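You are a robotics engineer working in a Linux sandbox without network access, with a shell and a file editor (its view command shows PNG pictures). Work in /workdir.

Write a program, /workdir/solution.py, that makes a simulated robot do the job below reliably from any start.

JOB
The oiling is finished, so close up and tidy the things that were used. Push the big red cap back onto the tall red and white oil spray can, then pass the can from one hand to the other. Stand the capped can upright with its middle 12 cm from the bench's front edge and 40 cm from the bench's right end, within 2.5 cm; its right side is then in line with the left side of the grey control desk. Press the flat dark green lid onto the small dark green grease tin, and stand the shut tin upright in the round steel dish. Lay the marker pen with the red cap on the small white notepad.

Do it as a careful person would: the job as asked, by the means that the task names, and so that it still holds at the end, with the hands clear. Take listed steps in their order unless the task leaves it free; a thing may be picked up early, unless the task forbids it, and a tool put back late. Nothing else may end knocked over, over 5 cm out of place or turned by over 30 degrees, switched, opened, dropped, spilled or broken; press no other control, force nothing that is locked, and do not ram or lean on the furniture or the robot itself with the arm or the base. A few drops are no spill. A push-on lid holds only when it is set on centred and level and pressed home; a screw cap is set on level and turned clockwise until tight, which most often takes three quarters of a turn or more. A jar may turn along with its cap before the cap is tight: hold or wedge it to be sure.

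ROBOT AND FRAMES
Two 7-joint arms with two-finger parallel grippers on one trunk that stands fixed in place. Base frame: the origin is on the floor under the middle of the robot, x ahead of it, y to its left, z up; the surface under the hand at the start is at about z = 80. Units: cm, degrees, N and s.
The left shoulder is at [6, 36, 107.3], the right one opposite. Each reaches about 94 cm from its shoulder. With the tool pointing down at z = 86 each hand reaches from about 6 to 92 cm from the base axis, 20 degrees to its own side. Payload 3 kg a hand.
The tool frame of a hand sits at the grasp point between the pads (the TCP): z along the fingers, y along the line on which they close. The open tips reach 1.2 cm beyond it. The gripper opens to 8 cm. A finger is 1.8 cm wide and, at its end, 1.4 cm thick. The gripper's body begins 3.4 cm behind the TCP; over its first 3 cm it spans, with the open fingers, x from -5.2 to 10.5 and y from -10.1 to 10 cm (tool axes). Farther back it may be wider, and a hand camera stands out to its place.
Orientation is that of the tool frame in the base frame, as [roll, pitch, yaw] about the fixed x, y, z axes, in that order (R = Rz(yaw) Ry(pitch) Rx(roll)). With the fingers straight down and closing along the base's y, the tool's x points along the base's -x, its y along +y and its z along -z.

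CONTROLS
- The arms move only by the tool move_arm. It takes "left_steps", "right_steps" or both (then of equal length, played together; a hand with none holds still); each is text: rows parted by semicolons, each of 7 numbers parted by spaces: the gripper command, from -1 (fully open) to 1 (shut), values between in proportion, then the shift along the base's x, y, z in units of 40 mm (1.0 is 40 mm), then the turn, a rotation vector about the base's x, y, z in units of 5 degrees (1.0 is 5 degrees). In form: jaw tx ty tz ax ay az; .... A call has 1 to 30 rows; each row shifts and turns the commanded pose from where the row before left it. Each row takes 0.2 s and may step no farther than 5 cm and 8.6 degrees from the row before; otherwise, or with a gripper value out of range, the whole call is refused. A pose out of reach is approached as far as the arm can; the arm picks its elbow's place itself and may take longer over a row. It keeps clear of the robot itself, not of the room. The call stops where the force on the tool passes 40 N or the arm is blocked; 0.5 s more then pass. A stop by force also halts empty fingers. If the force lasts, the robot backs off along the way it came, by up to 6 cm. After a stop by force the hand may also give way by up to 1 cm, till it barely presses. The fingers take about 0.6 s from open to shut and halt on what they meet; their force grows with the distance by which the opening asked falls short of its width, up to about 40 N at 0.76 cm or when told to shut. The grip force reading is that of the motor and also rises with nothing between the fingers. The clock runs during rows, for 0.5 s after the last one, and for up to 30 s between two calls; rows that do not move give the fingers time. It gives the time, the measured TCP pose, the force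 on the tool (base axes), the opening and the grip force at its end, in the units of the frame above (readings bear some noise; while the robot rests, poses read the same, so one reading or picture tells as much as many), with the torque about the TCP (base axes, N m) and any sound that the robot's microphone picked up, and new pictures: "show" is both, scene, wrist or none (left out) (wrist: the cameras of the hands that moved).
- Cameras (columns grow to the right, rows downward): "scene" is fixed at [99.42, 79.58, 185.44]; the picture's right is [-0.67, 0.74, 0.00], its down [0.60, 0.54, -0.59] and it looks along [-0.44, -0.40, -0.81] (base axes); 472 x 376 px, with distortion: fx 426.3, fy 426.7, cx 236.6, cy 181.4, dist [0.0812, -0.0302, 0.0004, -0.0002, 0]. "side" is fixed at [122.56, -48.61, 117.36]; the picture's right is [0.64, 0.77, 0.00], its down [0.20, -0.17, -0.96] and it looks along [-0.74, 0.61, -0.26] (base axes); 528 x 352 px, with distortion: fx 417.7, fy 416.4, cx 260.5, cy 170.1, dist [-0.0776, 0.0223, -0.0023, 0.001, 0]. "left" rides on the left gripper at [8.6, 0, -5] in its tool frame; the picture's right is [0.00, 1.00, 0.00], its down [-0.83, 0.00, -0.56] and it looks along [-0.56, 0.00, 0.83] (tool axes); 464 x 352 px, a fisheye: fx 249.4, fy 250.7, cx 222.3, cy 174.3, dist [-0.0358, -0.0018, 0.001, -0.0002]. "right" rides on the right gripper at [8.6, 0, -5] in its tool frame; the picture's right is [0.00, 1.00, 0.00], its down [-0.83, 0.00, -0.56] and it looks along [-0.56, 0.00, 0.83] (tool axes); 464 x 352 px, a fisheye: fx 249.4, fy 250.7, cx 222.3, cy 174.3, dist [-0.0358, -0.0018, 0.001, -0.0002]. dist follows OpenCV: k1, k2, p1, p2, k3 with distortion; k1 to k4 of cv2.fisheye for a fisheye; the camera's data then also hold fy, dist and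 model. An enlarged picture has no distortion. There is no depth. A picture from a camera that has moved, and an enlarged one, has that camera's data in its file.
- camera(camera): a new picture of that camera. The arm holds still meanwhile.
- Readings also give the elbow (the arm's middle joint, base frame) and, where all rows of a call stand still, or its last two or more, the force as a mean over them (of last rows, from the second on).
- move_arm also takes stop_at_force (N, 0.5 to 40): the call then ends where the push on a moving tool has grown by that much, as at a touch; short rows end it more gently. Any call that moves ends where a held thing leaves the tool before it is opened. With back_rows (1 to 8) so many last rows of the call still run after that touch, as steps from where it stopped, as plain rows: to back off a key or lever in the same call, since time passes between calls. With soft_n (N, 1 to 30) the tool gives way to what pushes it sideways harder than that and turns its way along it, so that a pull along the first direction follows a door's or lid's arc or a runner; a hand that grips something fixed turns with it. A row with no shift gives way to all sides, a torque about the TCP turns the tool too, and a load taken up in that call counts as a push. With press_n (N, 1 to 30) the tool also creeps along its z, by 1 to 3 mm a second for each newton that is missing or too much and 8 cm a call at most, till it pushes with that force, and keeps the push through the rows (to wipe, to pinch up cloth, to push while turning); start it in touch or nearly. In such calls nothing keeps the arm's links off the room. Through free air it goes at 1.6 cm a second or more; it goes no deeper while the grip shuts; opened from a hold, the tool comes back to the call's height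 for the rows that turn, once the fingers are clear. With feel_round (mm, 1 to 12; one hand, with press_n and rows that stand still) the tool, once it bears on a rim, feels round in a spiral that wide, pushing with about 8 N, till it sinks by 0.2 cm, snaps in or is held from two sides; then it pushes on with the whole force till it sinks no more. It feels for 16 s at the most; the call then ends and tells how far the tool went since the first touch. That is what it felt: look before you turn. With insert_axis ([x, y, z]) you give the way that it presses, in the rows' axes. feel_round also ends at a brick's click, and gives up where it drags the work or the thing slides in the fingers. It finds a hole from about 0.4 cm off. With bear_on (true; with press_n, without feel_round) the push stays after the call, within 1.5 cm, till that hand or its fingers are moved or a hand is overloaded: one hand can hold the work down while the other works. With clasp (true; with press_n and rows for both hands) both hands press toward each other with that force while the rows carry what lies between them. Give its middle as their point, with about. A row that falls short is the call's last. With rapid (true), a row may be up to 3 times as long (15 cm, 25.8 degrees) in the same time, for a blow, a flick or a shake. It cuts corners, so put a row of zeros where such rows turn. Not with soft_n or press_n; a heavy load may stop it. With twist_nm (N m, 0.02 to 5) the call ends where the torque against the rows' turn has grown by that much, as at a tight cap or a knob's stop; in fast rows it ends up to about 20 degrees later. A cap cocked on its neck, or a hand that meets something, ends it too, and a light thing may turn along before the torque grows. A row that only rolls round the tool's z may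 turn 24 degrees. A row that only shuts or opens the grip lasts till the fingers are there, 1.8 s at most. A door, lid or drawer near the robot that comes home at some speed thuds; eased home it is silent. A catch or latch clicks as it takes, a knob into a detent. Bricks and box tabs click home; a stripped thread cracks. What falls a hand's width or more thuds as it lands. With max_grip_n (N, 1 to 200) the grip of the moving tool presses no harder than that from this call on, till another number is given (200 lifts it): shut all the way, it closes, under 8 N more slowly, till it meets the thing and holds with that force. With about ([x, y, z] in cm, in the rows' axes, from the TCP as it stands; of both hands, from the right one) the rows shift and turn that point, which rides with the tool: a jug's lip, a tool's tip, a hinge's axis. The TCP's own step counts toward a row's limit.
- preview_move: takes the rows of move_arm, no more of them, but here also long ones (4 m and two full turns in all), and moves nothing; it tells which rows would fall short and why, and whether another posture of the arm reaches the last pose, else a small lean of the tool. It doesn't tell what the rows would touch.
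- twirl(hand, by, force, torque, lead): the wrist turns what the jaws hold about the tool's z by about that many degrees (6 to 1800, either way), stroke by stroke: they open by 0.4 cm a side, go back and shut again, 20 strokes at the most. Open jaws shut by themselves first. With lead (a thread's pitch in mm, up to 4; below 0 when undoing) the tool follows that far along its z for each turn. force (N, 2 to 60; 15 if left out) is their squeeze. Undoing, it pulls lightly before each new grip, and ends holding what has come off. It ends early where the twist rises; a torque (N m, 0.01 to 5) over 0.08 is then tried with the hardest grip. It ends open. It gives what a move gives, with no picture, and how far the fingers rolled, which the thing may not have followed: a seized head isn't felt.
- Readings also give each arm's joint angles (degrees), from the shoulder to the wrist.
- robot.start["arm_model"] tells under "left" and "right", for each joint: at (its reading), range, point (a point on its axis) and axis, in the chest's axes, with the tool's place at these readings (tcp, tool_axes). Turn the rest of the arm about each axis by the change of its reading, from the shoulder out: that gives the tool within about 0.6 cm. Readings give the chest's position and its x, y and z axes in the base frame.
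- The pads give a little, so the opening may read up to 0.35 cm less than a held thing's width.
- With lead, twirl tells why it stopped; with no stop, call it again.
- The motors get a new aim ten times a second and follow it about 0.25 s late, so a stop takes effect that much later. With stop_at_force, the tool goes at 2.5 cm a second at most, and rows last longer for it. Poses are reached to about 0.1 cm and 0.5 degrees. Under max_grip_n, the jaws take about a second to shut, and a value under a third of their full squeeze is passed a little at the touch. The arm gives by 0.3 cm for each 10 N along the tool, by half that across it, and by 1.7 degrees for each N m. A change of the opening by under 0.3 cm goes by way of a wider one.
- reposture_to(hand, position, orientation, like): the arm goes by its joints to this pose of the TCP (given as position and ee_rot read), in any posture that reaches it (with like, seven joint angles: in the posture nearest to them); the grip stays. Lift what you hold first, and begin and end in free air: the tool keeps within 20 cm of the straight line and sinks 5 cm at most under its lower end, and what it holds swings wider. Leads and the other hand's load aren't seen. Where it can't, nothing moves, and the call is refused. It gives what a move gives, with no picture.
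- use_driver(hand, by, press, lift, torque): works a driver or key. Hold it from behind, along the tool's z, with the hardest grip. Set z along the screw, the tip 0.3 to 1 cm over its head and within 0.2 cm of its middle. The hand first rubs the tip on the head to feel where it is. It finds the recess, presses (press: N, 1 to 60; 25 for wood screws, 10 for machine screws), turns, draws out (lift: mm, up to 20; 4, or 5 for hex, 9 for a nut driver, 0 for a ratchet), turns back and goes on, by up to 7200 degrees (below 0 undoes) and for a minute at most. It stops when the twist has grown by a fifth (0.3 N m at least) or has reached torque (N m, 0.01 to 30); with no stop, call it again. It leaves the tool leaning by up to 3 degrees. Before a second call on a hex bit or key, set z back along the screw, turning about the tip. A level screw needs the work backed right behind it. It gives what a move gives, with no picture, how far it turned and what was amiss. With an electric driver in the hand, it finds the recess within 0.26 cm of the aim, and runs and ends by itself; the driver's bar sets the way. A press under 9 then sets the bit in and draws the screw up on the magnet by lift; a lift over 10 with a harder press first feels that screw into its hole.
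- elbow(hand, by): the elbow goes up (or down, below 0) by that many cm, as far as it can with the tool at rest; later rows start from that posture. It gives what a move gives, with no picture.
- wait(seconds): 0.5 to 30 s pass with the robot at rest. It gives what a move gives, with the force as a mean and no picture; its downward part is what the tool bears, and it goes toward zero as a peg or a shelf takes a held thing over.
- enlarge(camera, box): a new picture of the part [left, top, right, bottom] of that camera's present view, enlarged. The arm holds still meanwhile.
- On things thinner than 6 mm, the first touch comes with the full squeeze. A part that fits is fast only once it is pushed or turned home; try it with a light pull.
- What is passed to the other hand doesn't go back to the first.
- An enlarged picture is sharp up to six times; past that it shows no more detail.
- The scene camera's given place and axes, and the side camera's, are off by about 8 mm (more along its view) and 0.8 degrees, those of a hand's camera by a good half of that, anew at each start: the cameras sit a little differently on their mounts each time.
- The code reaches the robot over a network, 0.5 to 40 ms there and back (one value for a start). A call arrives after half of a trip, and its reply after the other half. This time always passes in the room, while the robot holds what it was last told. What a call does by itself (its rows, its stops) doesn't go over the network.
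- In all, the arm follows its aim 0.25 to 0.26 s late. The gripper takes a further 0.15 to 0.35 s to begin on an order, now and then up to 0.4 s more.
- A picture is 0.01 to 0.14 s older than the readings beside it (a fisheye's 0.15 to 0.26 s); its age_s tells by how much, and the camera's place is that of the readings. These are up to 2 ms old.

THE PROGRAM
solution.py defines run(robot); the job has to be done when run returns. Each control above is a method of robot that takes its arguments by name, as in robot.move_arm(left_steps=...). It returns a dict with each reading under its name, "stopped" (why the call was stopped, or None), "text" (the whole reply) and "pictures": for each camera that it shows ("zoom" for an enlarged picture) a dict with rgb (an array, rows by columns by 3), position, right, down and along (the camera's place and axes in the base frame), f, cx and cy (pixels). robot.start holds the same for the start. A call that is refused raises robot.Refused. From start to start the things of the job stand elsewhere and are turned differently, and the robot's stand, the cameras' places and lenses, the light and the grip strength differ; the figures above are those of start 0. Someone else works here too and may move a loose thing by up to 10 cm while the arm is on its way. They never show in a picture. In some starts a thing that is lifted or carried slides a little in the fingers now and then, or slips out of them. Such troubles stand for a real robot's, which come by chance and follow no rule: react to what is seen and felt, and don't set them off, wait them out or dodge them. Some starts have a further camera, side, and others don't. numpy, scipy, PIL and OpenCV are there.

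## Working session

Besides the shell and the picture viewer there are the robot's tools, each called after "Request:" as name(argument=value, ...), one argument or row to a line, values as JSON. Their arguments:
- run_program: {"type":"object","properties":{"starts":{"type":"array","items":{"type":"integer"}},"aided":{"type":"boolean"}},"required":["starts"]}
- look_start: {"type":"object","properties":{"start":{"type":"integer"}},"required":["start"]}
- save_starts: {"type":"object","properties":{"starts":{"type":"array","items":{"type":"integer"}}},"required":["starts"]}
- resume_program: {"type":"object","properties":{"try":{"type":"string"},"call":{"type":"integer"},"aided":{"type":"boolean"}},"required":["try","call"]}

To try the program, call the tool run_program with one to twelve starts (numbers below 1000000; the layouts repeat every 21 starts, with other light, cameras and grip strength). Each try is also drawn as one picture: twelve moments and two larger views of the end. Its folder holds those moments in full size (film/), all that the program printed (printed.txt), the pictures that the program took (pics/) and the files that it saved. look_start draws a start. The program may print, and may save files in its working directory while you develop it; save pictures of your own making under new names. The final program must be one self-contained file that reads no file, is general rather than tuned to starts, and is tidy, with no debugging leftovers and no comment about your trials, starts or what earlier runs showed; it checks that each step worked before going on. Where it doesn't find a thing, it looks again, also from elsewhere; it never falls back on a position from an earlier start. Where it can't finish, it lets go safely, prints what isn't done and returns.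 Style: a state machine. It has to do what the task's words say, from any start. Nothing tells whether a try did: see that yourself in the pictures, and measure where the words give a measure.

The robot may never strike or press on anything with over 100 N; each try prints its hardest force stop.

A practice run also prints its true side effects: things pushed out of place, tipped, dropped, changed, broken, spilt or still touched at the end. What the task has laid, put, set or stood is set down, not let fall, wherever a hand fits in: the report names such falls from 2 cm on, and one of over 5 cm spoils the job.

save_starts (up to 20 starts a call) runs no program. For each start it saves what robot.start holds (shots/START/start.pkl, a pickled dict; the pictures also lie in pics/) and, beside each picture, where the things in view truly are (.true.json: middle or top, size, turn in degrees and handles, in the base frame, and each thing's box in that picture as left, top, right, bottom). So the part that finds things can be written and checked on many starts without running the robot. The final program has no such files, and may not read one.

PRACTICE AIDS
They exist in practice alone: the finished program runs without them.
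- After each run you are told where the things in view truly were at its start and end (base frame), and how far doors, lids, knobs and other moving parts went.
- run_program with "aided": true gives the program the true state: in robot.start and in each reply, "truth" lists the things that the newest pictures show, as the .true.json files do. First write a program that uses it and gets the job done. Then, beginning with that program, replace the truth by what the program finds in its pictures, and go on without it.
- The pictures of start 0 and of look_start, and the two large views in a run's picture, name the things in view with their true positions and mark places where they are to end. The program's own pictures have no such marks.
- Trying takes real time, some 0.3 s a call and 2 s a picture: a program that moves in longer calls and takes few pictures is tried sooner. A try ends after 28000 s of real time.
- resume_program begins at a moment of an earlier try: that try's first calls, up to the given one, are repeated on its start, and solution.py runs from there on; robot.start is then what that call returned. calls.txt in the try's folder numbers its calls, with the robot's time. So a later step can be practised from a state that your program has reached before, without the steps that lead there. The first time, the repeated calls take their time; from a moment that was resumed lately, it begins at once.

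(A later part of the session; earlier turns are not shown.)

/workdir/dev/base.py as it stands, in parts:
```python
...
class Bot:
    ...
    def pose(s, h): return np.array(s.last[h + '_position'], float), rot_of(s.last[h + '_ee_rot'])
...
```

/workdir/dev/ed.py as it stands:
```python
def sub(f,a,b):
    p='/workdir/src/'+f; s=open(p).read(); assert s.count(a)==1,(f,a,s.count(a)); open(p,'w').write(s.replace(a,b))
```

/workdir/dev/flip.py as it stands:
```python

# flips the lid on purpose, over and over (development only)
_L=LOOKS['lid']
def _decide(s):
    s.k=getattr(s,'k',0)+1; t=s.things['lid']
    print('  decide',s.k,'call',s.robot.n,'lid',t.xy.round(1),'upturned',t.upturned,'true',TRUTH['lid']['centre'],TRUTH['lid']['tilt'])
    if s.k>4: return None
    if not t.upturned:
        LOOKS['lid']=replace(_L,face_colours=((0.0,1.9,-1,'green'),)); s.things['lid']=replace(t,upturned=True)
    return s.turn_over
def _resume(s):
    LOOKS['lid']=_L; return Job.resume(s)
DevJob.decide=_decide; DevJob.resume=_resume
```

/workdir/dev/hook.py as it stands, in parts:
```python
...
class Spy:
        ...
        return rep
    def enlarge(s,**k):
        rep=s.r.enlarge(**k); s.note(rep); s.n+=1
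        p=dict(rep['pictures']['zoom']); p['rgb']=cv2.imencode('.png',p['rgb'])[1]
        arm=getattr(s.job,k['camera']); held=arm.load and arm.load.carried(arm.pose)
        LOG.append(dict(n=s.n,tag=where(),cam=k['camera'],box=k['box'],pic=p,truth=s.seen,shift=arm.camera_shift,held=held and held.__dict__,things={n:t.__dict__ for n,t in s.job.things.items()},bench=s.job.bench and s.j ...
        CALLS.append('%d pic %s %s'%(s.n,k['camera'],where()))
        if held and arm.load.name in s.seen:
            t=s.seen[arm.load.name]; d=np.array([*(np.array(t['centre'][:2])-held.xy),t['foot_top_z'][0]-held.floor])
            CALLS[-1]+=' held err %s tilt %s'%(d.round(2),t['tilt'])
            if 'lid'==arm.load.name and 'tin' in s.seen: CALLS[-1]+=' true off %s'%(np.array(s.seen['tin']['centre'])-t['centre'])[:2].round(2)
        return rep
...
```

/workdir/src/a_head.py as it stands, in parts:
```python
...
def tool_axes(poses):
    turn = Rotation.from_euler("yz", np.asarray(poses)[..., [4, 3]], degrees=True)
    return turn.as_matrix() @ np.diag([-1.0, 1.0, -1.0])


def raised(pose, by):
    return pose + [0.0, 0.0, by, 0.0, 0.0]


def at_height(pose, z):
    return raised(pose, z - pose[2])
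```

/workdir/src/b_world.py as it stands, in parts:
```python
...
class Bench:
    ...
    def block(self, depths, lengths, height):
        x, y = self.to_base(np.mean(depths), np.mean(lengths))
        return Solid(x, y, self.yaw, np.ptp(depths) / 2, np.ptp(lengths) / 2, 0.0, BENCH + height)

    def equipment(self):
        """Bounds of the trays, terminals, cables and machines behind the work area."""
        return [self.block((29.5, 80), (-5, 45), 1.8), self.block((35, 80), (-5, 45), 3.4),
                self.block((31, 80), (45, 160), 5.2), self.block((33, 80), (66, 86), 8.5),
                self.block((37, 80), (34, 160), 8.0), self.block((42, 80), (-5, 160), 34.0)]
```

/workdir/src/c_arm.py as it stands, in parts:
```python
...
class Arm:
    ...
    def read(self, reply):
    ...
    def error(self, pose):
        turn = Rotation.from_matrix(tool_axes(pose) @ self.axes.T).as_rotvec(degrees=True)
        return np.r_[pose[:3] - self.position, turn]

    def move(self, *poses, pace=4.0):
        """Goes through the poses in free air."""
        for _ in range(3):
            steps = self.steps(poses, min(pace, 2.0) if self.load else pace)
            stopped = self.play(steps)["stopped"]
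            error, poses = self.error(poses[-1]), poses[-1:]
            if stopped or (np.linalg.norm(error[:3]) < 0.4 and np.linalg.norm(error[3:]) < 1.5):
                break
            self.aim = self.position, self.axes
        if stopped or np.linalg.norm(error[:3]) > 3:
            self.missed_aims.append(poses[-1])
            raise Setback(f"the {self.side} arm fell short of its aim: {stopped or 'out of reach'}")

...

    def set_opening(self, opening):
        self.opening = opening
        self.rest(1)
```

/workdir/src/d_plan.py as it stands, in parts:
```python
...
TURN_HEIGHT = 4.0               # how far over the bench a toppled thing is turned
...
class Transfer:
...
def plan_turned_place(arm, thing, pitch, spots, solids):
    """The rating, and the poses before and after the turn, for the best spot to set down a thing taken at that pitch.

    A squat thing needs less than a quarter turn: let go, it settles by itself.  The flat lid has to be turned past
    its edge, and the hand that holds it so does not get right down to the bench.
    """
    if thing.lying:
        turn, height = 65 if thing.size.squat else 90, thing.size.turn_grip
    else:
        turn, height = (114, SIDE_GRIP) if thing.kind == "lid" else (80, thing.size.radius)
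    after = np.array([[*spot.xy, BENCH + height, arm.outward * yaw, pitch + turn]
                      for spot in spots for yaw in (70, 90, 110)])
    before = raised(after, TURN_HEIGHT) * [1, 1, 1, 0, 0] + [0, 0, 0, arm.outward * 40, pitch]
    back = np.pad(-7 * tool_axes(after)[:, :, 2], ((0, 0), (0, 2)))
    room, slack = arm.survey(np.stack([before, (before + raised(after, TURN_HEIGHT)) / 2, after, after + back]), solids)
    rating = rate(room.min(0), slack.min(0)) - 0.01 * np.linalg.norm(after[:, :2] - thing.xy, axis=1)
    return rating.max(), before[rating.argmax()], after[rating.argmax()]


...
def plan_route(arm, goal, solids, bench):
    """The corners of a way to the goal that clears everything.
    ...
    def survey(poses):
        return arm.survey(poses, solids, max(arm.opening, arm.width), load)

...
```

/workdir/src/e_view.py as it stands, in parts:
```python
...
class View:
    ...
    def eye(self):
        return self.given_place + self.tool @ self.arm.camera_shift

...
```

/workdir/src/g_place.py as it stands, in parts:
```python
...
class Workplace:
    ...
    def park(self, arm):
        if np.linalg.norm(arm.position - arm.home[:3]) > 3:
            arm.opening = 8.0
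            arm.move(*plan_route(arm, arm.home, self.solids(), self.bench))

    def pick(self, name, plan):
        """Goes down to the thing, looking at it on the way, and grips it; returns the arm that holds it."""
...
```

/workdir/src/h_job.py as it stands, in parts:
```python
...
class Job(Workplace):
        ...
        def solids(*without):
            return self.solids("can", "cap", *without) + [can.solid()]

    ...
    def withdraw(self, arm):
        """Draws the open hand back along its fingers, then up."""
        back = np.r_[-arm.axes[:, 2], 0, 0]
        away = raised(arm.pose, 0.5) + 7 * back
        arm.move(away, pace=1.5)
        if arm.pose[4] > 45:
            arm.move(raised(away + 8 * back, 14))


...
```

```bash
cd /workdir; python3 - <<'E'
exec(open('/workdir/dev/ed.py').read())
sub('b_world.py','''        """Bounds of the trays, terminals, cables and machines behind the work area."""''','''        """Bounds of the trays, terminals, cables and machines behind the work area, and of the cabinet beside it."""''')
sub('b_world.py','''self.block((42, 80), (-5, 160), 34.0)]''','''self.block((42, 80), (-5, 160), 34.0),
                self.block((26, 90), (-90, -16), 25.0)]''')
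sub('a_head.py','''def at_height(pose, z):
    return raised(pose, z - pose[2])
''','''def at_height(pose, z):
    return raised(pose, z - pose[2])


def retreat(poses):
    """Where an open hand goes to leave a thing: back along its fingers and, if it lies on its side, on and up."""
    back = -tool_axes(poses)[..., 2] @ np.eye(3, 5)
    return raised(poses + 7 * back, 0.5), raised(poses + 15 * back, 14.5)
''')
sub('d_plan.py','''    back = np.pad(-7 * tool_axes(after)[:, :, 2], ((0, 0), (0, 2)))
    room, slack = arm.survey(np.stack([before, (before + raised(after, TURN_HEIGHT)) / 2, after, after + back]), solids)
''','''    midway = (before + raised(after, TURN_HEIGHT)) / 2
    room, slack = arm.survey(np.stack([before, midway, after, *retreat(after)]), solids)
''')
sub('h_job.py','''        """Draws the open hand back along its fingers, then up."""
        back = np.r_[-arm.axes[:, 2], 0, 0]
        away = raised(arm.pose, 0.5) + 7 * back
        arm.move(away, pace=1.5)
        if arm.pose[4] > 45:
            arm.move(raised(away + 8 * back, 14))
''','''        back, up = retreat(arm.pose)
        arm.move(back, pace=1.5)
        if arm.pose[4] > 45:
            arm.move(up)
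''')
sub('c_arm.py','''        if stopped or np.linalg.norm(error[:3]) > 3:''','''        if stopped or np.linalg.norm(error[:3]) > 3 or np.linalg.norm(error[3:]) > 10:''')
sub('c_arm.py','''    def set_opening(self, opening):''','''    def lift_elbow(self):
        """Undoes the swing to the side that the elbow takes on, move by move."""
        self.read(self.robot.elbow(hand=self.side, by=20))
        self.aim = self.position, self.axes

    def set_opening(self, opening):''')
sub('g_place.py','''            arm.move(*plan_route(arm, arm.home, self.solids(), self.bench))
''','''            arm.move(*plan_route(arm, arm.home, self.solids(), self.bench))
            arm.lift_elbow()
''')
s=open('dev/hook.py').read()
s=s.replace("    def enlarge(s,**k):","""    def elbow(s,**k):
        h=k['hand']; b=s.last; s.n+=1
        try: rep=s.last=s.r.elbow(**k)
        except s.Refused as e: CALLS.append('%d elbow REFUSED %s'%(s.n,e)); raise
        CALLS.append('%d t%.1f elbow %s %s -> %s %s %s j%s %s %s'%(s.n,rep['t'],h[0],b[h+'_elbow'],rep[h+'_elbow'],rep[h+'_position'],rep[h+'_ee_rot'],np.round(rep[h+'_joint angles']).astype(int).tolist(),rep['stopped'],{a:b for a,b in rep.items() if a not in s.start and a not in('truth','stops so far')} or ''))
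        return rep
    def enlarge(s,**k):""")
open('dev/hook.py','w').write(s)
E
./build.sh "dev/hook.py dev/flip.py"
```

```text
(no output)
```

Request:
run_program(
  starts=[7,13],
  aided=true,
)

```text
start 7: the program ran to its end; ended at 351 s after 176 calls; force stops 0; side effects: none; picture: runs/038_start7/film.png
truly, at the start (base frame, cm): penetrating oil can middle [76.0, 20.3, 88.1], turned -167.0 degrees; front of the bench top [63.2, 35.0, 80.0], turned -90.0 degrees; grease tin middle [75.8, 3.9, 82.5], turned -118.0 degrees; parts dish top [59.1, 14.4, 81.4], turned 123.0 degrees; marker pen middle [73.5, -20.4, 80.9], turned 80.0 degrees; pad of test records middle [56.1, -20.3, 80.4], turned 30.0 degrees; lid middle [70.0, 35.0, 82.3], turned -90.0 degrees; steel parts dish middle [59.1, 14.4, 82.1], turned 123.0 degrees; grease tin lid middle [72.0, -7.0, 80.5], turned -90.0 degrees
truly, at the end (base frame, cm): penetrating oil can middle [76.0, 20.3, 88.1], turned -167.0 degrees; front of the bench top [63.2, 35.0, 80.0], turned -90.0 degrees; grease tin middle [75.8, 3.9, 82.5], turned -118.0 degrees; parts dish top [59.1, 14.4, 81.4], turned 123.0 degrees; marker pen middle [73.5, -20.4, 80.9], turned 80.0 degrees; pad of test records middle [56.1, -20.3, 80.4], turned 30.0 degrees; lid middle [70.0, 35.0, 82.3], turned -90.0 degrees; grease tin lid middle [66.5, -36.3, 80.5], turned 132.0 degrees; steel parts dish middle [59.1, 14.4, 82.1], turned 123.0 degrees; red disc part middle [96.1, 39.5, 83.9], turned -90.0 degrees
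truly, parts that move: spring feeder slide slides from 0 (shut) to 66 (open) mm: 0 at the start, 0 to 0 on the way, 0 at the end; parts scale tare button slides from 0 (shut) to 2 (open) mm: -0 at the start, -0 to -0 on the way, -0 at the end
  decide 1 call 29 lid [72.1 -7.1] upturned False true [72.0, -7.0, 80.5] 0
  decide 2 call 66 lid [ 63.6 -29.7] upturned True true [63.3, -29.7, 80.5] 180
turn_over: the lid slipped out of the right hand
   at call 82
  decide 3 call 100 lid [ 63.2 -27.8] upturned True true [63.0, -27.8, 80.5] 180
  decide 4 call 139 lid [ 67.1 -32.6] upturned False true [67.0, -32.5, 80.5] 0
  decide 5 call 176 lid [ 66.7 -36.3] upturned True true [66.5, -36.3, 80.5] 180

start 13: the program ran to its end; ended at 338 s after 176 calls; force stops 0; side effects: none; picture: runs/038_start13/film.png
truly, at the start (base frame, cm): penetrating oil can middle [70.5, 14.3, 88.1], turned 140.0 degrees; front of the bench top [58.2, 30.0, 80.0], turned -90.0 degrees; grease tin middle [55.9, -0.7, 82.5], turned -100.0 degrees; parts dish top [52.3, 14.3, 81.4], turned 148.0 degrees; marker pen middle [68.0, -26.0, 80.9], turned -90.0 degrees; pad of test records middle [52.1, -23.8, 80.4], turned -160.0 degrees; lid middle [65.0, 30.0, 82.3], turned -90.0 degrees; steel parts dish middle [52.3, 14.3, 82.1], turned 148.0 degrees; end cap middle [81.5, -25.6, 82.9], turned -50.0 degrees; end cap middle [81.7, -30.7, 82.9], turned -10.0 degrees; grease tin lid middle [67.0, -12.0, 80.5], turned -90.0 degrees; end cap middle [81.7, -20.7, 82.9], turned -90.0 degrees; tray of finished cylinders middle [79.2, -25.5, 80.6], turned -90.0 degrees; finished cylinder middle [81.5, -25.6, 81.5], turned -50.0 degrees; finished cylinder middle [81.7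, -30.7, 81.5], turned -10.0 degrees; finished cylinder middle [81.7, -20.7, 81.5], turned -90.0 degrees
truly, at the end (base frame, cm): penetrating oil can middle [70.5, 14.3, 88.1], turned 140.0 degrees; front of the bench top [58.2, 30.0, 80.0], turned -90.0 degrees; grease tin middle [55.9, -0.7, 82.5], turned -100.0 degrees; parts dish top [52.3, 14.3, 81.4], turned 148.0 degrees; marker pen middle [68.0, -26.0, 80.9], turned -90.0 degrees; pad of test records middle [52.1, -23.8, 80.4], turned -160.0 degrees; lid middle [65.0, 30.0, 82.3], turned -90.0 degrees; grease tin lid middle [64.1, -43.4, 80.5], turned -69.0 degrees; steel parts dish middle [52.3, 14.3, 82.1], turned 148.0 degrees; red disc part middle [91.1, 34.5, 83.9], turned -90.0 degrees
truly, parts that move: spring feeder slide slides from 0 (shut) to 66 (open) mm: 0 at the start, 0 to 0 on the way, 0 at the end; parts scale tare button slides from 0 (shut) to 2 (open) mm: -0 at the start, -0 to -0 on the way, -0 at the end
  decide 1 call 29 lid [ 66.6 -12.2] upturned False true [67.0, -12.0, 80.5] 0
  decide 2 call 67 lid [ 61.2 -35.3] upturned True true [61.1, -35.2, 80.5] 180
  decide 3 call 105 lid [ 61.6 -37.6] upturned False true [61.4, -37.4, 80.5] 0
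  decide 4 call 141 lid [ 63.8 -41.4] upturned True true [63.5, -41.2, 80.5] 180
  decide 5 call 176 lid [ 64.2 -43.6] upturned False true [64.1, -43.4, 80.5] 0
```

```bash
cd /workdir; grep -h "elbow" runs/038_start7/trace.txt runs/038_start13/trace.txt | cut -c1-220; grep -c leant runs/038*/trace.txt; grep -h "withdraw" runs/038_start13/trace.txt | cut -c1-160
```

```text
5 t6.5 elbow l [-4.6, 37.18, 137.86] -> [-4.77, 37.24, 138.16] [41.93, 46.05, 110.03] [-180.0, 0.0, 180.0] j[-3, -33, -11, 146, -7, 67, -10] None {'left hand out of reach, approached as far as the arm can': 'row 1'}
10 t13.8 elbow r [-4.97, -37.94, 138.08] -> [-4.69, -37.87, 137.85] [41.82, -46.29, 109.94] [179.9, 0.1, 180.0] j[-1, -34, -14, 146, -8, 67, -9] None {'right hand out of reach, approached as far as the arm can': 'row 1'}
15 t23.2 elbow l [-4.37, 36.99, 138.14] -> [-4.1, 37.24, 138.26] [42.08, 46.15, 109.97] [-179.9, -0.2, 180.0] j[-3, -33, -11, 145, -7, 67, -10] None {'left hand out of reach, approached as far as the arm can': 'row 1'}
23 t35.3 elbow r [-4.83, -39.09, 138.06] -> [-3.54, -34.4, 138.44] [42.28, -45.82, 110.04] [179.9, 0.0, 179.8] j[-12, -32, -3, 145, -2, 66, -14] None {'right hand out of reach, approached as far as the arm can': 'row 1'}
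31 t54.1 elbow l [-4.23, 34.98, 138.21] -> [-4.34, 34.97, 138.36] [42.03, 45.87, 110.0] [179.6, 0.1, 180.0] j[-9, -33, -6, 146, -4, 66, -12] None {'left hand out of reach, approached as far as the arm can': 'row 1'}
60 t112.0 elbow r [-5.77, -44.06, 136.91] -> [-4.51, -36.41, 138.3] [41.84, -45.85, 110.27] [-179.8, -0.1, -179.8] j[-5, -33, -9, 146, -6, 67, -10] None {'right hand out of reach, approached as far as the arm can': 'row 
68 t134.4 elbow l [-3.81, 33.8, 138.36] -> [-3.33, 33.66, 138.41] [41.99, 46.03, 109.98] [-179.6, -0.1, 179.8] j[-14, -32, -2, 146, 0, 67, -15] None {'left hand out of reach, approached as far as the arm can': 'row 1'}
94 t180.1 elbow r [-4.66, -57.46, 129.24] -> [-4.74, -37.72, 138.06] [41.94, -46.01, 110.04] [180.0, 0.1, -179.8] j[-1, -33, -13, 146, -8, 67, -9] None {'right hand out of reach, approached as far as the arm can': 'row 1
102 t203.2 elbow l [-3.41, 31.64, 138.34] -> [-3.41, 31.64, 138.34] [41.86, 45.93, 110.04] [-179.8, 0.1, -179.8] j[-21, -33, 4, 146, 3, 67, -18] None {'left hand out of reach, approached as far as the arm can': 'row 1'}
133 t260.6 elbow r [-5.27, -52.38, 133.38] -> [-5.01, -39.59, 137.93] [41.98, -45.9, 110.18] [179.8, -0.1, -179.8] j[6, -34, -19, 145, -11, 68, -6] None {'right hand out of reach, approached as far as the arm can': 'row 
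141 t285.5 elbow l [-2.68, 30.26, 138.22] -> [-2.68, 30.26, 138.22] [42.0, 46.23, 110.18] [-179.9, -0.3, 179.8] j[-26, -33, 10, 145, 6, 67, -21] None {'left hand out of reach, approached as far as the arm can': 'row 1'}
170 t342.1 elbow r [-5.05, -52.97, 132.87] -> [-3.97, -36.57, 138.36] [42.3, -45.96, 110.16] [179.9, -0.1, 180.0] j[-5, -32, -9, 145, -5, 67, -11] None {'right hand out of reach, approached as far as the arm can': 'row 1
5 t5.7 elbow l [-3.96, 36.57, 138.23] -> [-4.27, 36.73, 138.38] [42.1, 46.09, 110.0] [180.0, 0.0, -180.0] j[-5, -33, -10, 146, -6, 67, -11] None {'left hand out of reach, approached as far as the arm can': 'row 1'}
10 t12.8 elbow r [-4.51, -36.32, 138.28] -> [-4.35, -36.29, 138.6] [41.92, -45.99, 110.03] [180.0, -0.2, -179.8] j[-6, -33, -9, 146, -5, 67, -11] None {'right hand out of reach, approached as far as the arm can': 'row 1'
15 t22.1 elbow l [-4.46, 36.4, 138.14] -> [-4.46, 36.4, 138.14] [41.9, 45.96, 110.03] [-180.0, -0.1, 179.9] j[-5, -33, -10, 146, -6, 67, -11] None {'left hand out of reach, approached as far as the arm can': 'row 1'}
23 t31.9 elbow r [-4.71, -37.05, 138.23] -> [-4.71, -37.05, 138.23] [42.05, -45.9, 109.99] [180.0, 0.4, 180.0] j[-3, -33, -11, 146, -6, 67, -10] None {'right hand out of reach, approached as far as the arm can': 'row 1'}
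31 t49.7 elbow l [-3.78, 35.19, 138.3] -> [-3.78, 35.19, 138.3] [42.29, 46.2, 110.06] [-179.8, 0.0, 179.9] j[-9, -32, -6, 145, -3, 67, -13] None {'left hand out of reach, approached as far as the arm can': 'row 1'}
60 t107.5 elbow r [-5.23, -41.6, 137.55] -> [-4.84, -38.48, 138.09] [41.92, -46.25, 109.82] [-179.7, -0.3, 179.9] j[2, -33, -16, 146, -10, 67, -7] None {'right hand out of reach, approached as far as the arm can': 'row 1
69 t127.7 elbow l [-3.82, 34.16, 138.37] -> [-4.0, 34.23, 138.36] [42.08, 45.8, 109.86] [179.8, -0.3, 179.7] j[-12, -32, -3, 146, -2, 67, -14] None {'left hand out of reach, approached as far as the arm can': 'row 1'}
99 t182.8 elbow r [-5.99, -51.18, 133.86] -> [-4.5, -37.28, 138.15] [42.05, -46.22, 110.14] [179.6, -0.1, -179.9] j[-2, -33, -12, 145, -7, 67, -10] None {'right hand out of reach, approached as far as the arm can': 'row 
107 t201.8 elbow l [-3.38, 32.7, 138.75] -> [-3.38, 32.7, 138.75] [42.11, 46.22, 109.95] [-179.5, 0.1, -180.0] j[-17, -32, 1, 146, 1, 66, -17] None {'left hand out of reach, approached as far as the arm can': 'row 1'}
135 t255.7 elbow r [-5.65, -50.02, 134.38] -> [-4.73, -38.35, 137.91] [41.97, -45.96, 110.05] [-179.9, -0.1, 179.9] j[1, -33, -14, 146, -9, 67, -8] None {'right hand out of reach, approached as far as the arm can': 'row 
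143 t277.1 elbow l [-3.25, 31.37, 138.44] -> [-3.25, 31.37, 138.44] [42.02, 45.76, 110.07] [179.7, 0.1, 179.9] j[-21, -33, 6, 146, 3, 67, -18] None {'left hand out of reach, approached as far as the arm can': 'row 1'}
170 t330.9 elbow r [-5.71, -49.35, 134.55] -> [-4.37, -36.64, 138.27] [42.15, -46.05, 110.25] [-179.8, -0.2, 179.9] j[-4, -33, -10, 145, -6, 67, -10] None {'right hand out of reach, approached as far as the arm can': 'ro
runs/038_start13/trace.txt:0
runs/038_start7/trace.txt:0
51 t93.4 turn_over/withdraw/move r n5  -> [61.15, -40.22, 88.17] [-54.7, -89.6, -35.1] w6.92 F[0.8, -0.7, 0.4] T[-0.06, 0.01, 0.01] j[-9, 49, -20, 100, 78, 115,
52 t95.0 turn_over/withdraw/move r n5  -> [61.12, -48.37, 102.37] [-59.0, -89.6, -30.9] w6.92 F[0.3, -0.3, 0.9] T[-0.01, -0.01, -0.02] j[-16, 38, -22, 95, 75, 1
89 t167.6 turn_over/withdraw/move r n5  -> [61.31, -39.62, 88.32] [-1.1, -89.9, -89.2] w6.89 F[0.8, 0.3, -0.5] T[-0.04, 0.01, 0.02] j[4, 54, -36, 100, 88, 124, 
90 t169.1 turn_over/withdraw/move r n5  -> [61.46, -47.46, 102.29] [-107.4, -89.9, 17.0] w6.89 F[0.3, 0.4, 0.7] T[-0.01, -0.05, -0.04] j[-1, 43, -41, 96, 84, 13
91 t169.8 turn_over/withdraw/move r n1  -> [61.15, -47.91, 102.17] [-24.9, -89.9, -65.5] w6.89 F[0.2, 0.2, -0.6] T[-0.02, 0.01, -0.01] j[-2, 43, -41, 96, 84, 13
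126 t240.5 turn_over/withdraw/move r n5  -> [61.67, -45.67, 88.34] [-83.2, -89.6, -26.4] w6.88 F[-0.1, -0.3, 0.4] T[-0.01, 0.02, -0.01] j[-1, 48, -36, 110, 96, 
127 t242.0 turn_over/withdraw/move r n5  -> [59.1, -53.21, 102.41] [-101.1, -89.6, -8.5] w6.88 F[0.8, 0.5, 0.3] T[0.01, 0.0, -0.01] j[-2, 35, -45, 110, 89, 122,
161 t316.0 turn_over/withdraw/move r n5  -> [61.99, -48.86, 88.47] [-146.5, -89.5, 36.7] w6.91 F[0.3, -0.8, 0.6] T[-0.05, 0.0, -0.01] j[-4, 50, -36, 106, 95, 11
162 t317.6 turn_over/withdraw/move r n5  -> [59.28, -56.18, 102.61] [-143.2, -89.4, 33.3] w6.91 F[0.4, -0.3, 0.4] T[0.03, 0.01, 0.01] j[-8, 37, -42, 106, 88, 12
```

```bash
cd /workdir; ls; ls src dev dev/old; wc -l src/*.py; cat build.sh
```

```text
build.sh
dev
pics
runs
shots
solution.py
src
start0
dev:
R.pkl
a.png
armfit.py
b.png
ba.py
base.py
canfit.py
capfit.py
cstat.py
dl.py
ed.py
evalfind.py
evclose.py
evround.py
exp1.py
fingfit.py
flip.py
hook.py
hook_aided.py
inject.py
kin.py
lay.py
layouts.pkl
layouts.py
lg.py
m2.py
mkres.py
mont.py
offl.py
old
pv.py
res.py
rp.py
sim.py
sub.py
t1.py
t2.py
t3.py
tab.py
tr.sh
unused.py
vl.py

dev/old:
solution_013.py
solution_v7_plain.py
src1
src2
src3
src4
src5
src6
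src7
src7b

src:
a_head.py
b_world.py
c_arm.py
d_plan.py
e_view.py
f_find.py
g_place.py
h_job.py
   64 src/a_head.py
  165 src/b_world.py
  231 src/c_arm.py
  262 src/d_plan.py
  145 src/e_view.py
  225 src/f_find.py
  258 src/g_place.py
  348 src/h_job.py
 1698 total
#!/bin/bash
cd /workdir; cat src/*.py $1 > solution.py; python3 -c "import ast;ast.parse(open('solution.py').read())"
```

```bash
cd /workdir; cat src/h_job.py
```

```text
# ------------------------------------------------------------------ the job

LEEWAY = {"can": 1.5, "tin": 2.5, "pen": 2.5}


class Job(Workplace):
    """A state machine: each state is a method that returns the next one."""

    def __init__(self, robot):
        super().__init__(robot)
        self.passed = False
        self.patience = 14
        self.handy_at = dict.fromkeys(NAMES, NOWHERE)

    def run(self):
        after_trouble = {self.draw_back: self.put_back, self.put_back: self.release, self.release: self.resume}
        state = self.survey
        while state:
            try:
                state = state()
            except (Setback, self.robot.Refused) as trouble:
                print(f"{state.__name__}: {trouble}")
                self.patience -= 4 if state == self.survey else 1
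                state = after_trouble.get(state, self.draw_back)

    # ---- what is to be done

    def target(self, name):
        """The thing as it is to end."""
        if name == "can":
            return Thing("capped can", *self.bench.to_base(*CAN_PLACE))
        base = self.things[BASE_OF[name]]
        return self.things[name].at(base.xy, yaw=base.yaw, floor=base.floor + SEAT_OF[name])

    def is_placed(self, name):
        """Whether the thing is in its place, and still where a hand has set it down."""
        thing = self.things.get(name)
        return (thing is not None and not thing.toppled and thing.gap(self.set_at[name]) < 1.2
                and thing.gap(self.target(name).xy) < LEEWAY[name])

    def steps_left(self):
        steps = (("cap" not in self.loose, self.cap_can, "push the cap onto the can"),
                 (self.passed, self.pass_can, "pass the can to the other hand"),
                 (self.passed and self.is_placed("can"), self.stand_can, "stand the can in its place"),
                 ("lid" not in self.loose, self.shut_tin, "press the lid onto the tin"),
                 ("lid" not in self.loose and self.is_placed("tin"), self.stow_tin, "stand the tin in the dish"),
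                 (self.is_placed("pen"), self.lay_pen, "lay the pen on the notepad"))
        return [(state, words) for done, state, words in steps if not done]

    def plan(self, name, thing=None, solids=None):
        """The transfer that takes the thing to its target."""
        solids = solids or self.solids
        arms = {"cap": [self.left], "can": [self.right]}.get(name, self.arms)
        steepest = {"cap": 8, "lid": 16, "tin": 16}.get(name, 26)
        return plan_transfer(arms, thing or self.things[name], self.target(name), solids(name),
                             solids(name, BASE_OF.get(name)), steepest)

    def hemmed_in(self):
        """A thing still to be handled that has too little room where it is, with its rating; else None."""
        for name in ("cap", "tin", "lid", "pen"):
            if name not in self.loose or (name in LEEWAY and "lid" not in self.loose and self.is_placed(name)):
                continue
            thing = self.things[name]
            if name == "lid" and thing.perched:         # it may sit tilted; on the bench it lies level
                return name, LEAST_RATING
            if thing.gap(self.handy_at[name]) > 1.5 and not thing.perched:
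                rating = self.prospect(name, thing)
                if rating < FAIR_RATING:
                    return name, rating
                self.handy_at[name] = thing.xy
        return None

    # ---- states

    def survey(self):
        if not self.bench:
            self.measure_bench()
        self.look_round()
        return self.decide

    def decide(self):
        steps = self.steps_left()
        if not steps:
            return self.review
        if any(thing.toppled for thing in self.things.values()):
            return self.turn_over
        return self.make_room if self.hemmed_in() else steps[0][0]

    def turn_over(self):
        """Turns a thing that has toppled toward upright."""
        name = next(name for name, thing in self.things.items() if thing.toppled)
        arms = [self.right] if name == "can" and self.passed else self.arms
        spots = self.free_spots(name, replace(self.things[name], lying=False))[:80:2]
        arm = self.pick(name, lambda: plan_turn(arms, self.things[name], spots, self.solids(name)))
        thing = arm.load.thing
        _, before, after = plan_turned_place(arm, thing, arm.pose[4], spots, self.solids())
        self.travel(arm, before)
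        arm.move(raised(after, TURN_HEIGHT))
        if name == "lid":
            arm.descend(after)
            self.let_go(arm, opening_for(thing))
        else:
            turned = thing.at(after, yaw=after[3] + 180, lying=thing.upturned, upturned=False, floor=BENCH + 0.8)
            arm.load = replace(arm.load, thing=turned, pose=after)
            self.lower(arm, BENCH)
        self.withdraw(arm)
        self.patience -= 1
        return self.resume

    def make_room(self):
        """Moves aside a thing that the can, standing in its place, or something else would hem in."""
        name, rating = self.hemmed_in()

        def plan(spot):
            return plan_transfer(self.arms, self.things[name], spot, self.solids(name), None, 26)

        best, least = None, rating + 0.3
        on_the_spot = plan(self.things[name]).rating
        for spot in self.free_spots(name, self.things[name]):
            rating = self.prospect(name, spot)
            if rating > least and plan(spot).rating > max(LEAST_RATING, on_the_spot - 0.5):
                best, least = spot, rating
                if rating > GOOD_RATING + 0.3:
                    break
        if best:
            self.put(self.pick(name, lambda: plan(best)), best)
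        elif self.things[name].perched:
            raise Setback(f"there is no room to lay down the {name}")
        self.handy_at[name] = self.things[name].xy
        return self.decide

    def cap_can(self):
        arm = self.pick("cap", lambda: self.plan("cap"))
        place = self.bring(arm, "cap")
        arm.move(raised(place, arm.load.play + 2.0))
        arm.creep(raised(place, -0.3), 0.35, 3.0)
        if not self.press_on(arm, (10, 20, 30), place[2]):
            raise Setback("the cap did not snap onto the can")
        self.join("cap", arm, "capped can")
        return self.decide

    def pass_can(self):
        left, right = self.arms
        target = self.target("can")
        self.pick("can", lambda: plan_transfer([left], self.things["can"], target, self.solids("can"), None, 0))
        _, grip = plan_side_grip(right, target.xy, self.solids())
        lift, back = left.load.play + CARRY_HEIGHT, np.r_[heading(grip[3]), 0, 0]
        self.travel(left, raised(left.load.pose_for(target, grip[3]), lift))
        right.opening = 8.0
        self.travel(right, raised(grip + 14 * back, lift + 4))
        right.move(raised(grip + 6 * back, lift))
        left.rest(4)
        if left.force[2] > -1.5:
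            raise Setback("the can does not hang from its cap")
        if right.feel(-6 * back[:3], 5.0):
            raise Setback("the right hand met something on its way to the can")
        self.close(right, "can", left.load.carried(left.pose))
        self.let_go(left, 8.0)
        self.passed = True
        left.move(raised(left.pose, 5.0))
        self.park(left)
        return self.stand_can

    def stand_can(self):
        arm = self.right
        if arm.load:
            self.lower(arm, BENCH)
            self.withdraw(arm)
            self.look_again(arm, "can")
            self.park(arm)
        else:
            self.put(self.pick("can", lambda: self.plan("can")), self.target("can"))
        return self.decide

    def shut_tin(self):
        arm = self.pick("lid", lambda: self.plan("lid"))
        self.bring(arm, "lid")
        if not any(self.seat_lid(arm) for _ in range(3)):
            raise Setback("the lid did not snap onto the tin")
        self.join("lid", arm, "shut tin")
        return self.decide

    def stow_tin(self):
        return self.put_away("tin")

    def lay_pen(self):
        return self.put_away("pen")

    def review(self):
        """Looks whether all is as it should be."""
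        self.look_round()
        if not self.steps_left():
            return self.finish
        self.patience -= 3
        return self.decide if self.patience > 0 else self.give_up

    def finish(self):
        for arm in self.arms:
            self.park(arm)
        print("The job is done.")
        return None

    def draw_back(self):
        """After a setback, first the empty hands go clear."""
        for arm in self.arms:
            arm.halt()
            if not arm.load and arm.position[2] < BENCH + 21:
                arm.set_opening(min(8.0, max(arm.opening, arm.width + 1.2)))
                self.withdraw(arm)
        return self.put_back

    def put_back(self):
        for arm in self.arms:
            if arm.load and arm.pose[4] < 45:
                arm.move(raised(arm.pose, arm.load.play + 1.5))
                self.put(arm, self.things[arm.load.name])
        return self.release

    def release(self):
        """What could not be put back is lowered till it rests, right where it is."""
        for arm in self.arms:
            if arm.load:
                arm.halt()
                thing = arm.load.carried(arm.pose)
                arm.feel((BENCH - 0.5 - thing.floor) * UP, 3.0, pace=0.25)
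                self.things[arm.load.name] = replace(thing, floor=BENCH)
                self.let_go(arm, opening_for(thing))
                self.withdraw(arm)
        return self.resume

    def resume(self):
        return self.survey if self.patience > 0 else self.give_up

    def give_up(self):
        print("Not done: " + "; ".join(words for _, words in self.steps_left()))
        return None

    # ---- parts of states

    def prospect(self, name, thing):
        """How well the thing could be handled there, once the can stands in its place."""
        if name == "cap":
            return self.plan(name, thing).rating
        can = self.target("can")

        def solids(*without):
            return self.solids("can", "cap", *without) + [can.solid()]

        rating = self.plan(name, thing, solids).rating
        if not self.passed:
            rating = min(rating, plan_side_grip(self.right, can.xy, [thing.solid()])[0],
                         can.solid().distance(thing.footprint()).min() - 1.0)
        if thing.kind == "tin":
            lid = Thing("lid", thing.x, thing.y, floor=thing.floor + SEAT_OF["lid"])
            rating = min(rating, plan_transfer(self.arms, lid, lid, solids("tin", "lid")).rating)
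        return rating

    def free_spots(self, name, thing):
        """The thing at places where it is well apart from all else, the handiest first."""
        can = self.target("can")
        solids = [replace(solid, hollow=False) for solid in self.solids(name)] + [can.solid()]
        spots = [thing.at(self.bench.to_base(depth, length), yaw=self.bench.yaw + yaw, floor=BENCH)
                 for depth in np.arange(5.0, 25.0, 3.0) for length in np.arange(8.0, 98.0, 3.0)
                 for yaw in ((0, 90) if thing.lying else (0,))]
        spots = [spot for spot in spots if self.bench.to_bench(spot.footprint())[0].min() > 2.5
                 and min(solid.distance(spot.footprint()).min() for solid in solids) > 3.0]
        if name != "can" and not self.passed:
            paths = bent_paths(self.things["can"].xy, can.xy, BENDS)
            ways = [paths[path_risks(paths, can, self.solids("can", "cap", "lid", name), self.bench).argmin()]]
            if name != "cap" and "cap" in self.things:
                ways.append(np.linspace(self.things["cap"].xy, self.things["can"].xy, 9))
            spots = [spot for spot in spots if min(map(spot.gap, np.vstack(ways))) > spot.size.radius + 5.0]

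        def risk(start, goal, solids):
            return path_risks(bent_paths(start.xy, goal.xy, BENDS[::7]), thing, solids, self.bench).min()

        later = self.solids(name, BASE_OF.get(name), "can", "cap")
        if name != "can":
            later.append(replace(can.solid(), border=7.0))
        return sorted(spots, key=lambda spot: 8 * risk(thing, spot, self.solids(name))
                      + 3 * risk(spot, self.target(name), later) + 4 * max(0.0, 18 - spot.gap(can.xy)))

    def bring(self, arm, name):
        """Carries the thing to just over its base; returns the pose that puts it there."""
        for _ in range(4):
            base = self.things[BASE_OF[name]]
            place = plan_place(arm, self.target(name), self.solids(BASE_OF[name]))
            self.travel(arm, at_height(place, arm.load.height_over(base.floor + base.height + 1.2)))
            if self.look_again(arm, BASE_OF[name]) < 1.0:
                return arm.load.pose_for(self.target(name), place[3])
        raise Setback(f"the {BASE_OF[name]} does not keep still")

    def put_away(self, name):
        arm = self.pick(name, lambda: self.plan(name))
        arm.move(at_height(self.bring(arm, name), arm.pose[2]))
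        self.set_down(arm, self.target(name).floor)
        return self.decide

    def press_on(self, arm, forces, home):
        """Presses ever harder, for the hand to sink to home; tells whether it snapped on, else it draws back."""
        touch = arm.pose
        for force in forces:
            arm.rest(8, press_n=force, insert_axis=[0, 0, -1])
            tilting = home + 0.35 < arm.position[2] < touch[2] - 0.15
            if arm.snapped or tilting:
                break
        if not arm.snapped:
            arm.move(raised(touch, 2.2))
            if arm.snapped:                     # at the last moment, so that its base has come along
                arm.feel(-3.5 * UP, 3.0, pace=0.25)
        return arm.snapped

    def seat_lid(self, arm):
        """Centres the lid over the tin by sight and presses it on; tells whether it snapped home."""
        tin = self.things["tin"]
        rim = tin.floor + tin.height
        place = arm.load.pose_for(replace(tin, floor=rim), arm.pose[3])
        arm.move(raised(place, 1.0))
        offset = find_lid_offset(self.picture(arm, CLOSE_BOX), arm.load.carried(arm.pose), tin)
        if offset is not None:
            place[:2] = arm.position[:2] + offset
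        arm.creep(raised(place, -0.9), 0.16, 2.5)
        touch = arm.pose
        has_slid = touch[2] > place[2] + 0.2    # which misleads the eye
        if self.press_on(arm, () if has_slid else (6, 12, 18, 26), place[2] - 0.65):
            return True
        arm.load = replace(arm.load, thing=replace(arm.load.carried(touch), floor=rim), pose=touch)
        self.look_again(arm, "tin")
        return False

    def join(self, name, arm, kind):
        """Lets go of the cap or lid that has become part of its base."""
        base = BASE_OF[name]
        self.things[base] = self.things[base].at(arm.load.carried(arm.pose).xy, kind=kind)
        self.loose.remove(name)
        del self.things[name]
        self.let_go(arm, opening_for(self.things[base], 1.6))
        self.rise(arm, base)

    def withdraw(self, arm):
        back, up = retreat(arm.pose)
        arm.move(back, pace=1.5)
        if arm.pose[4] > 45:
            arm.move(up)


def run(robot):
    Job(robot).run()
```

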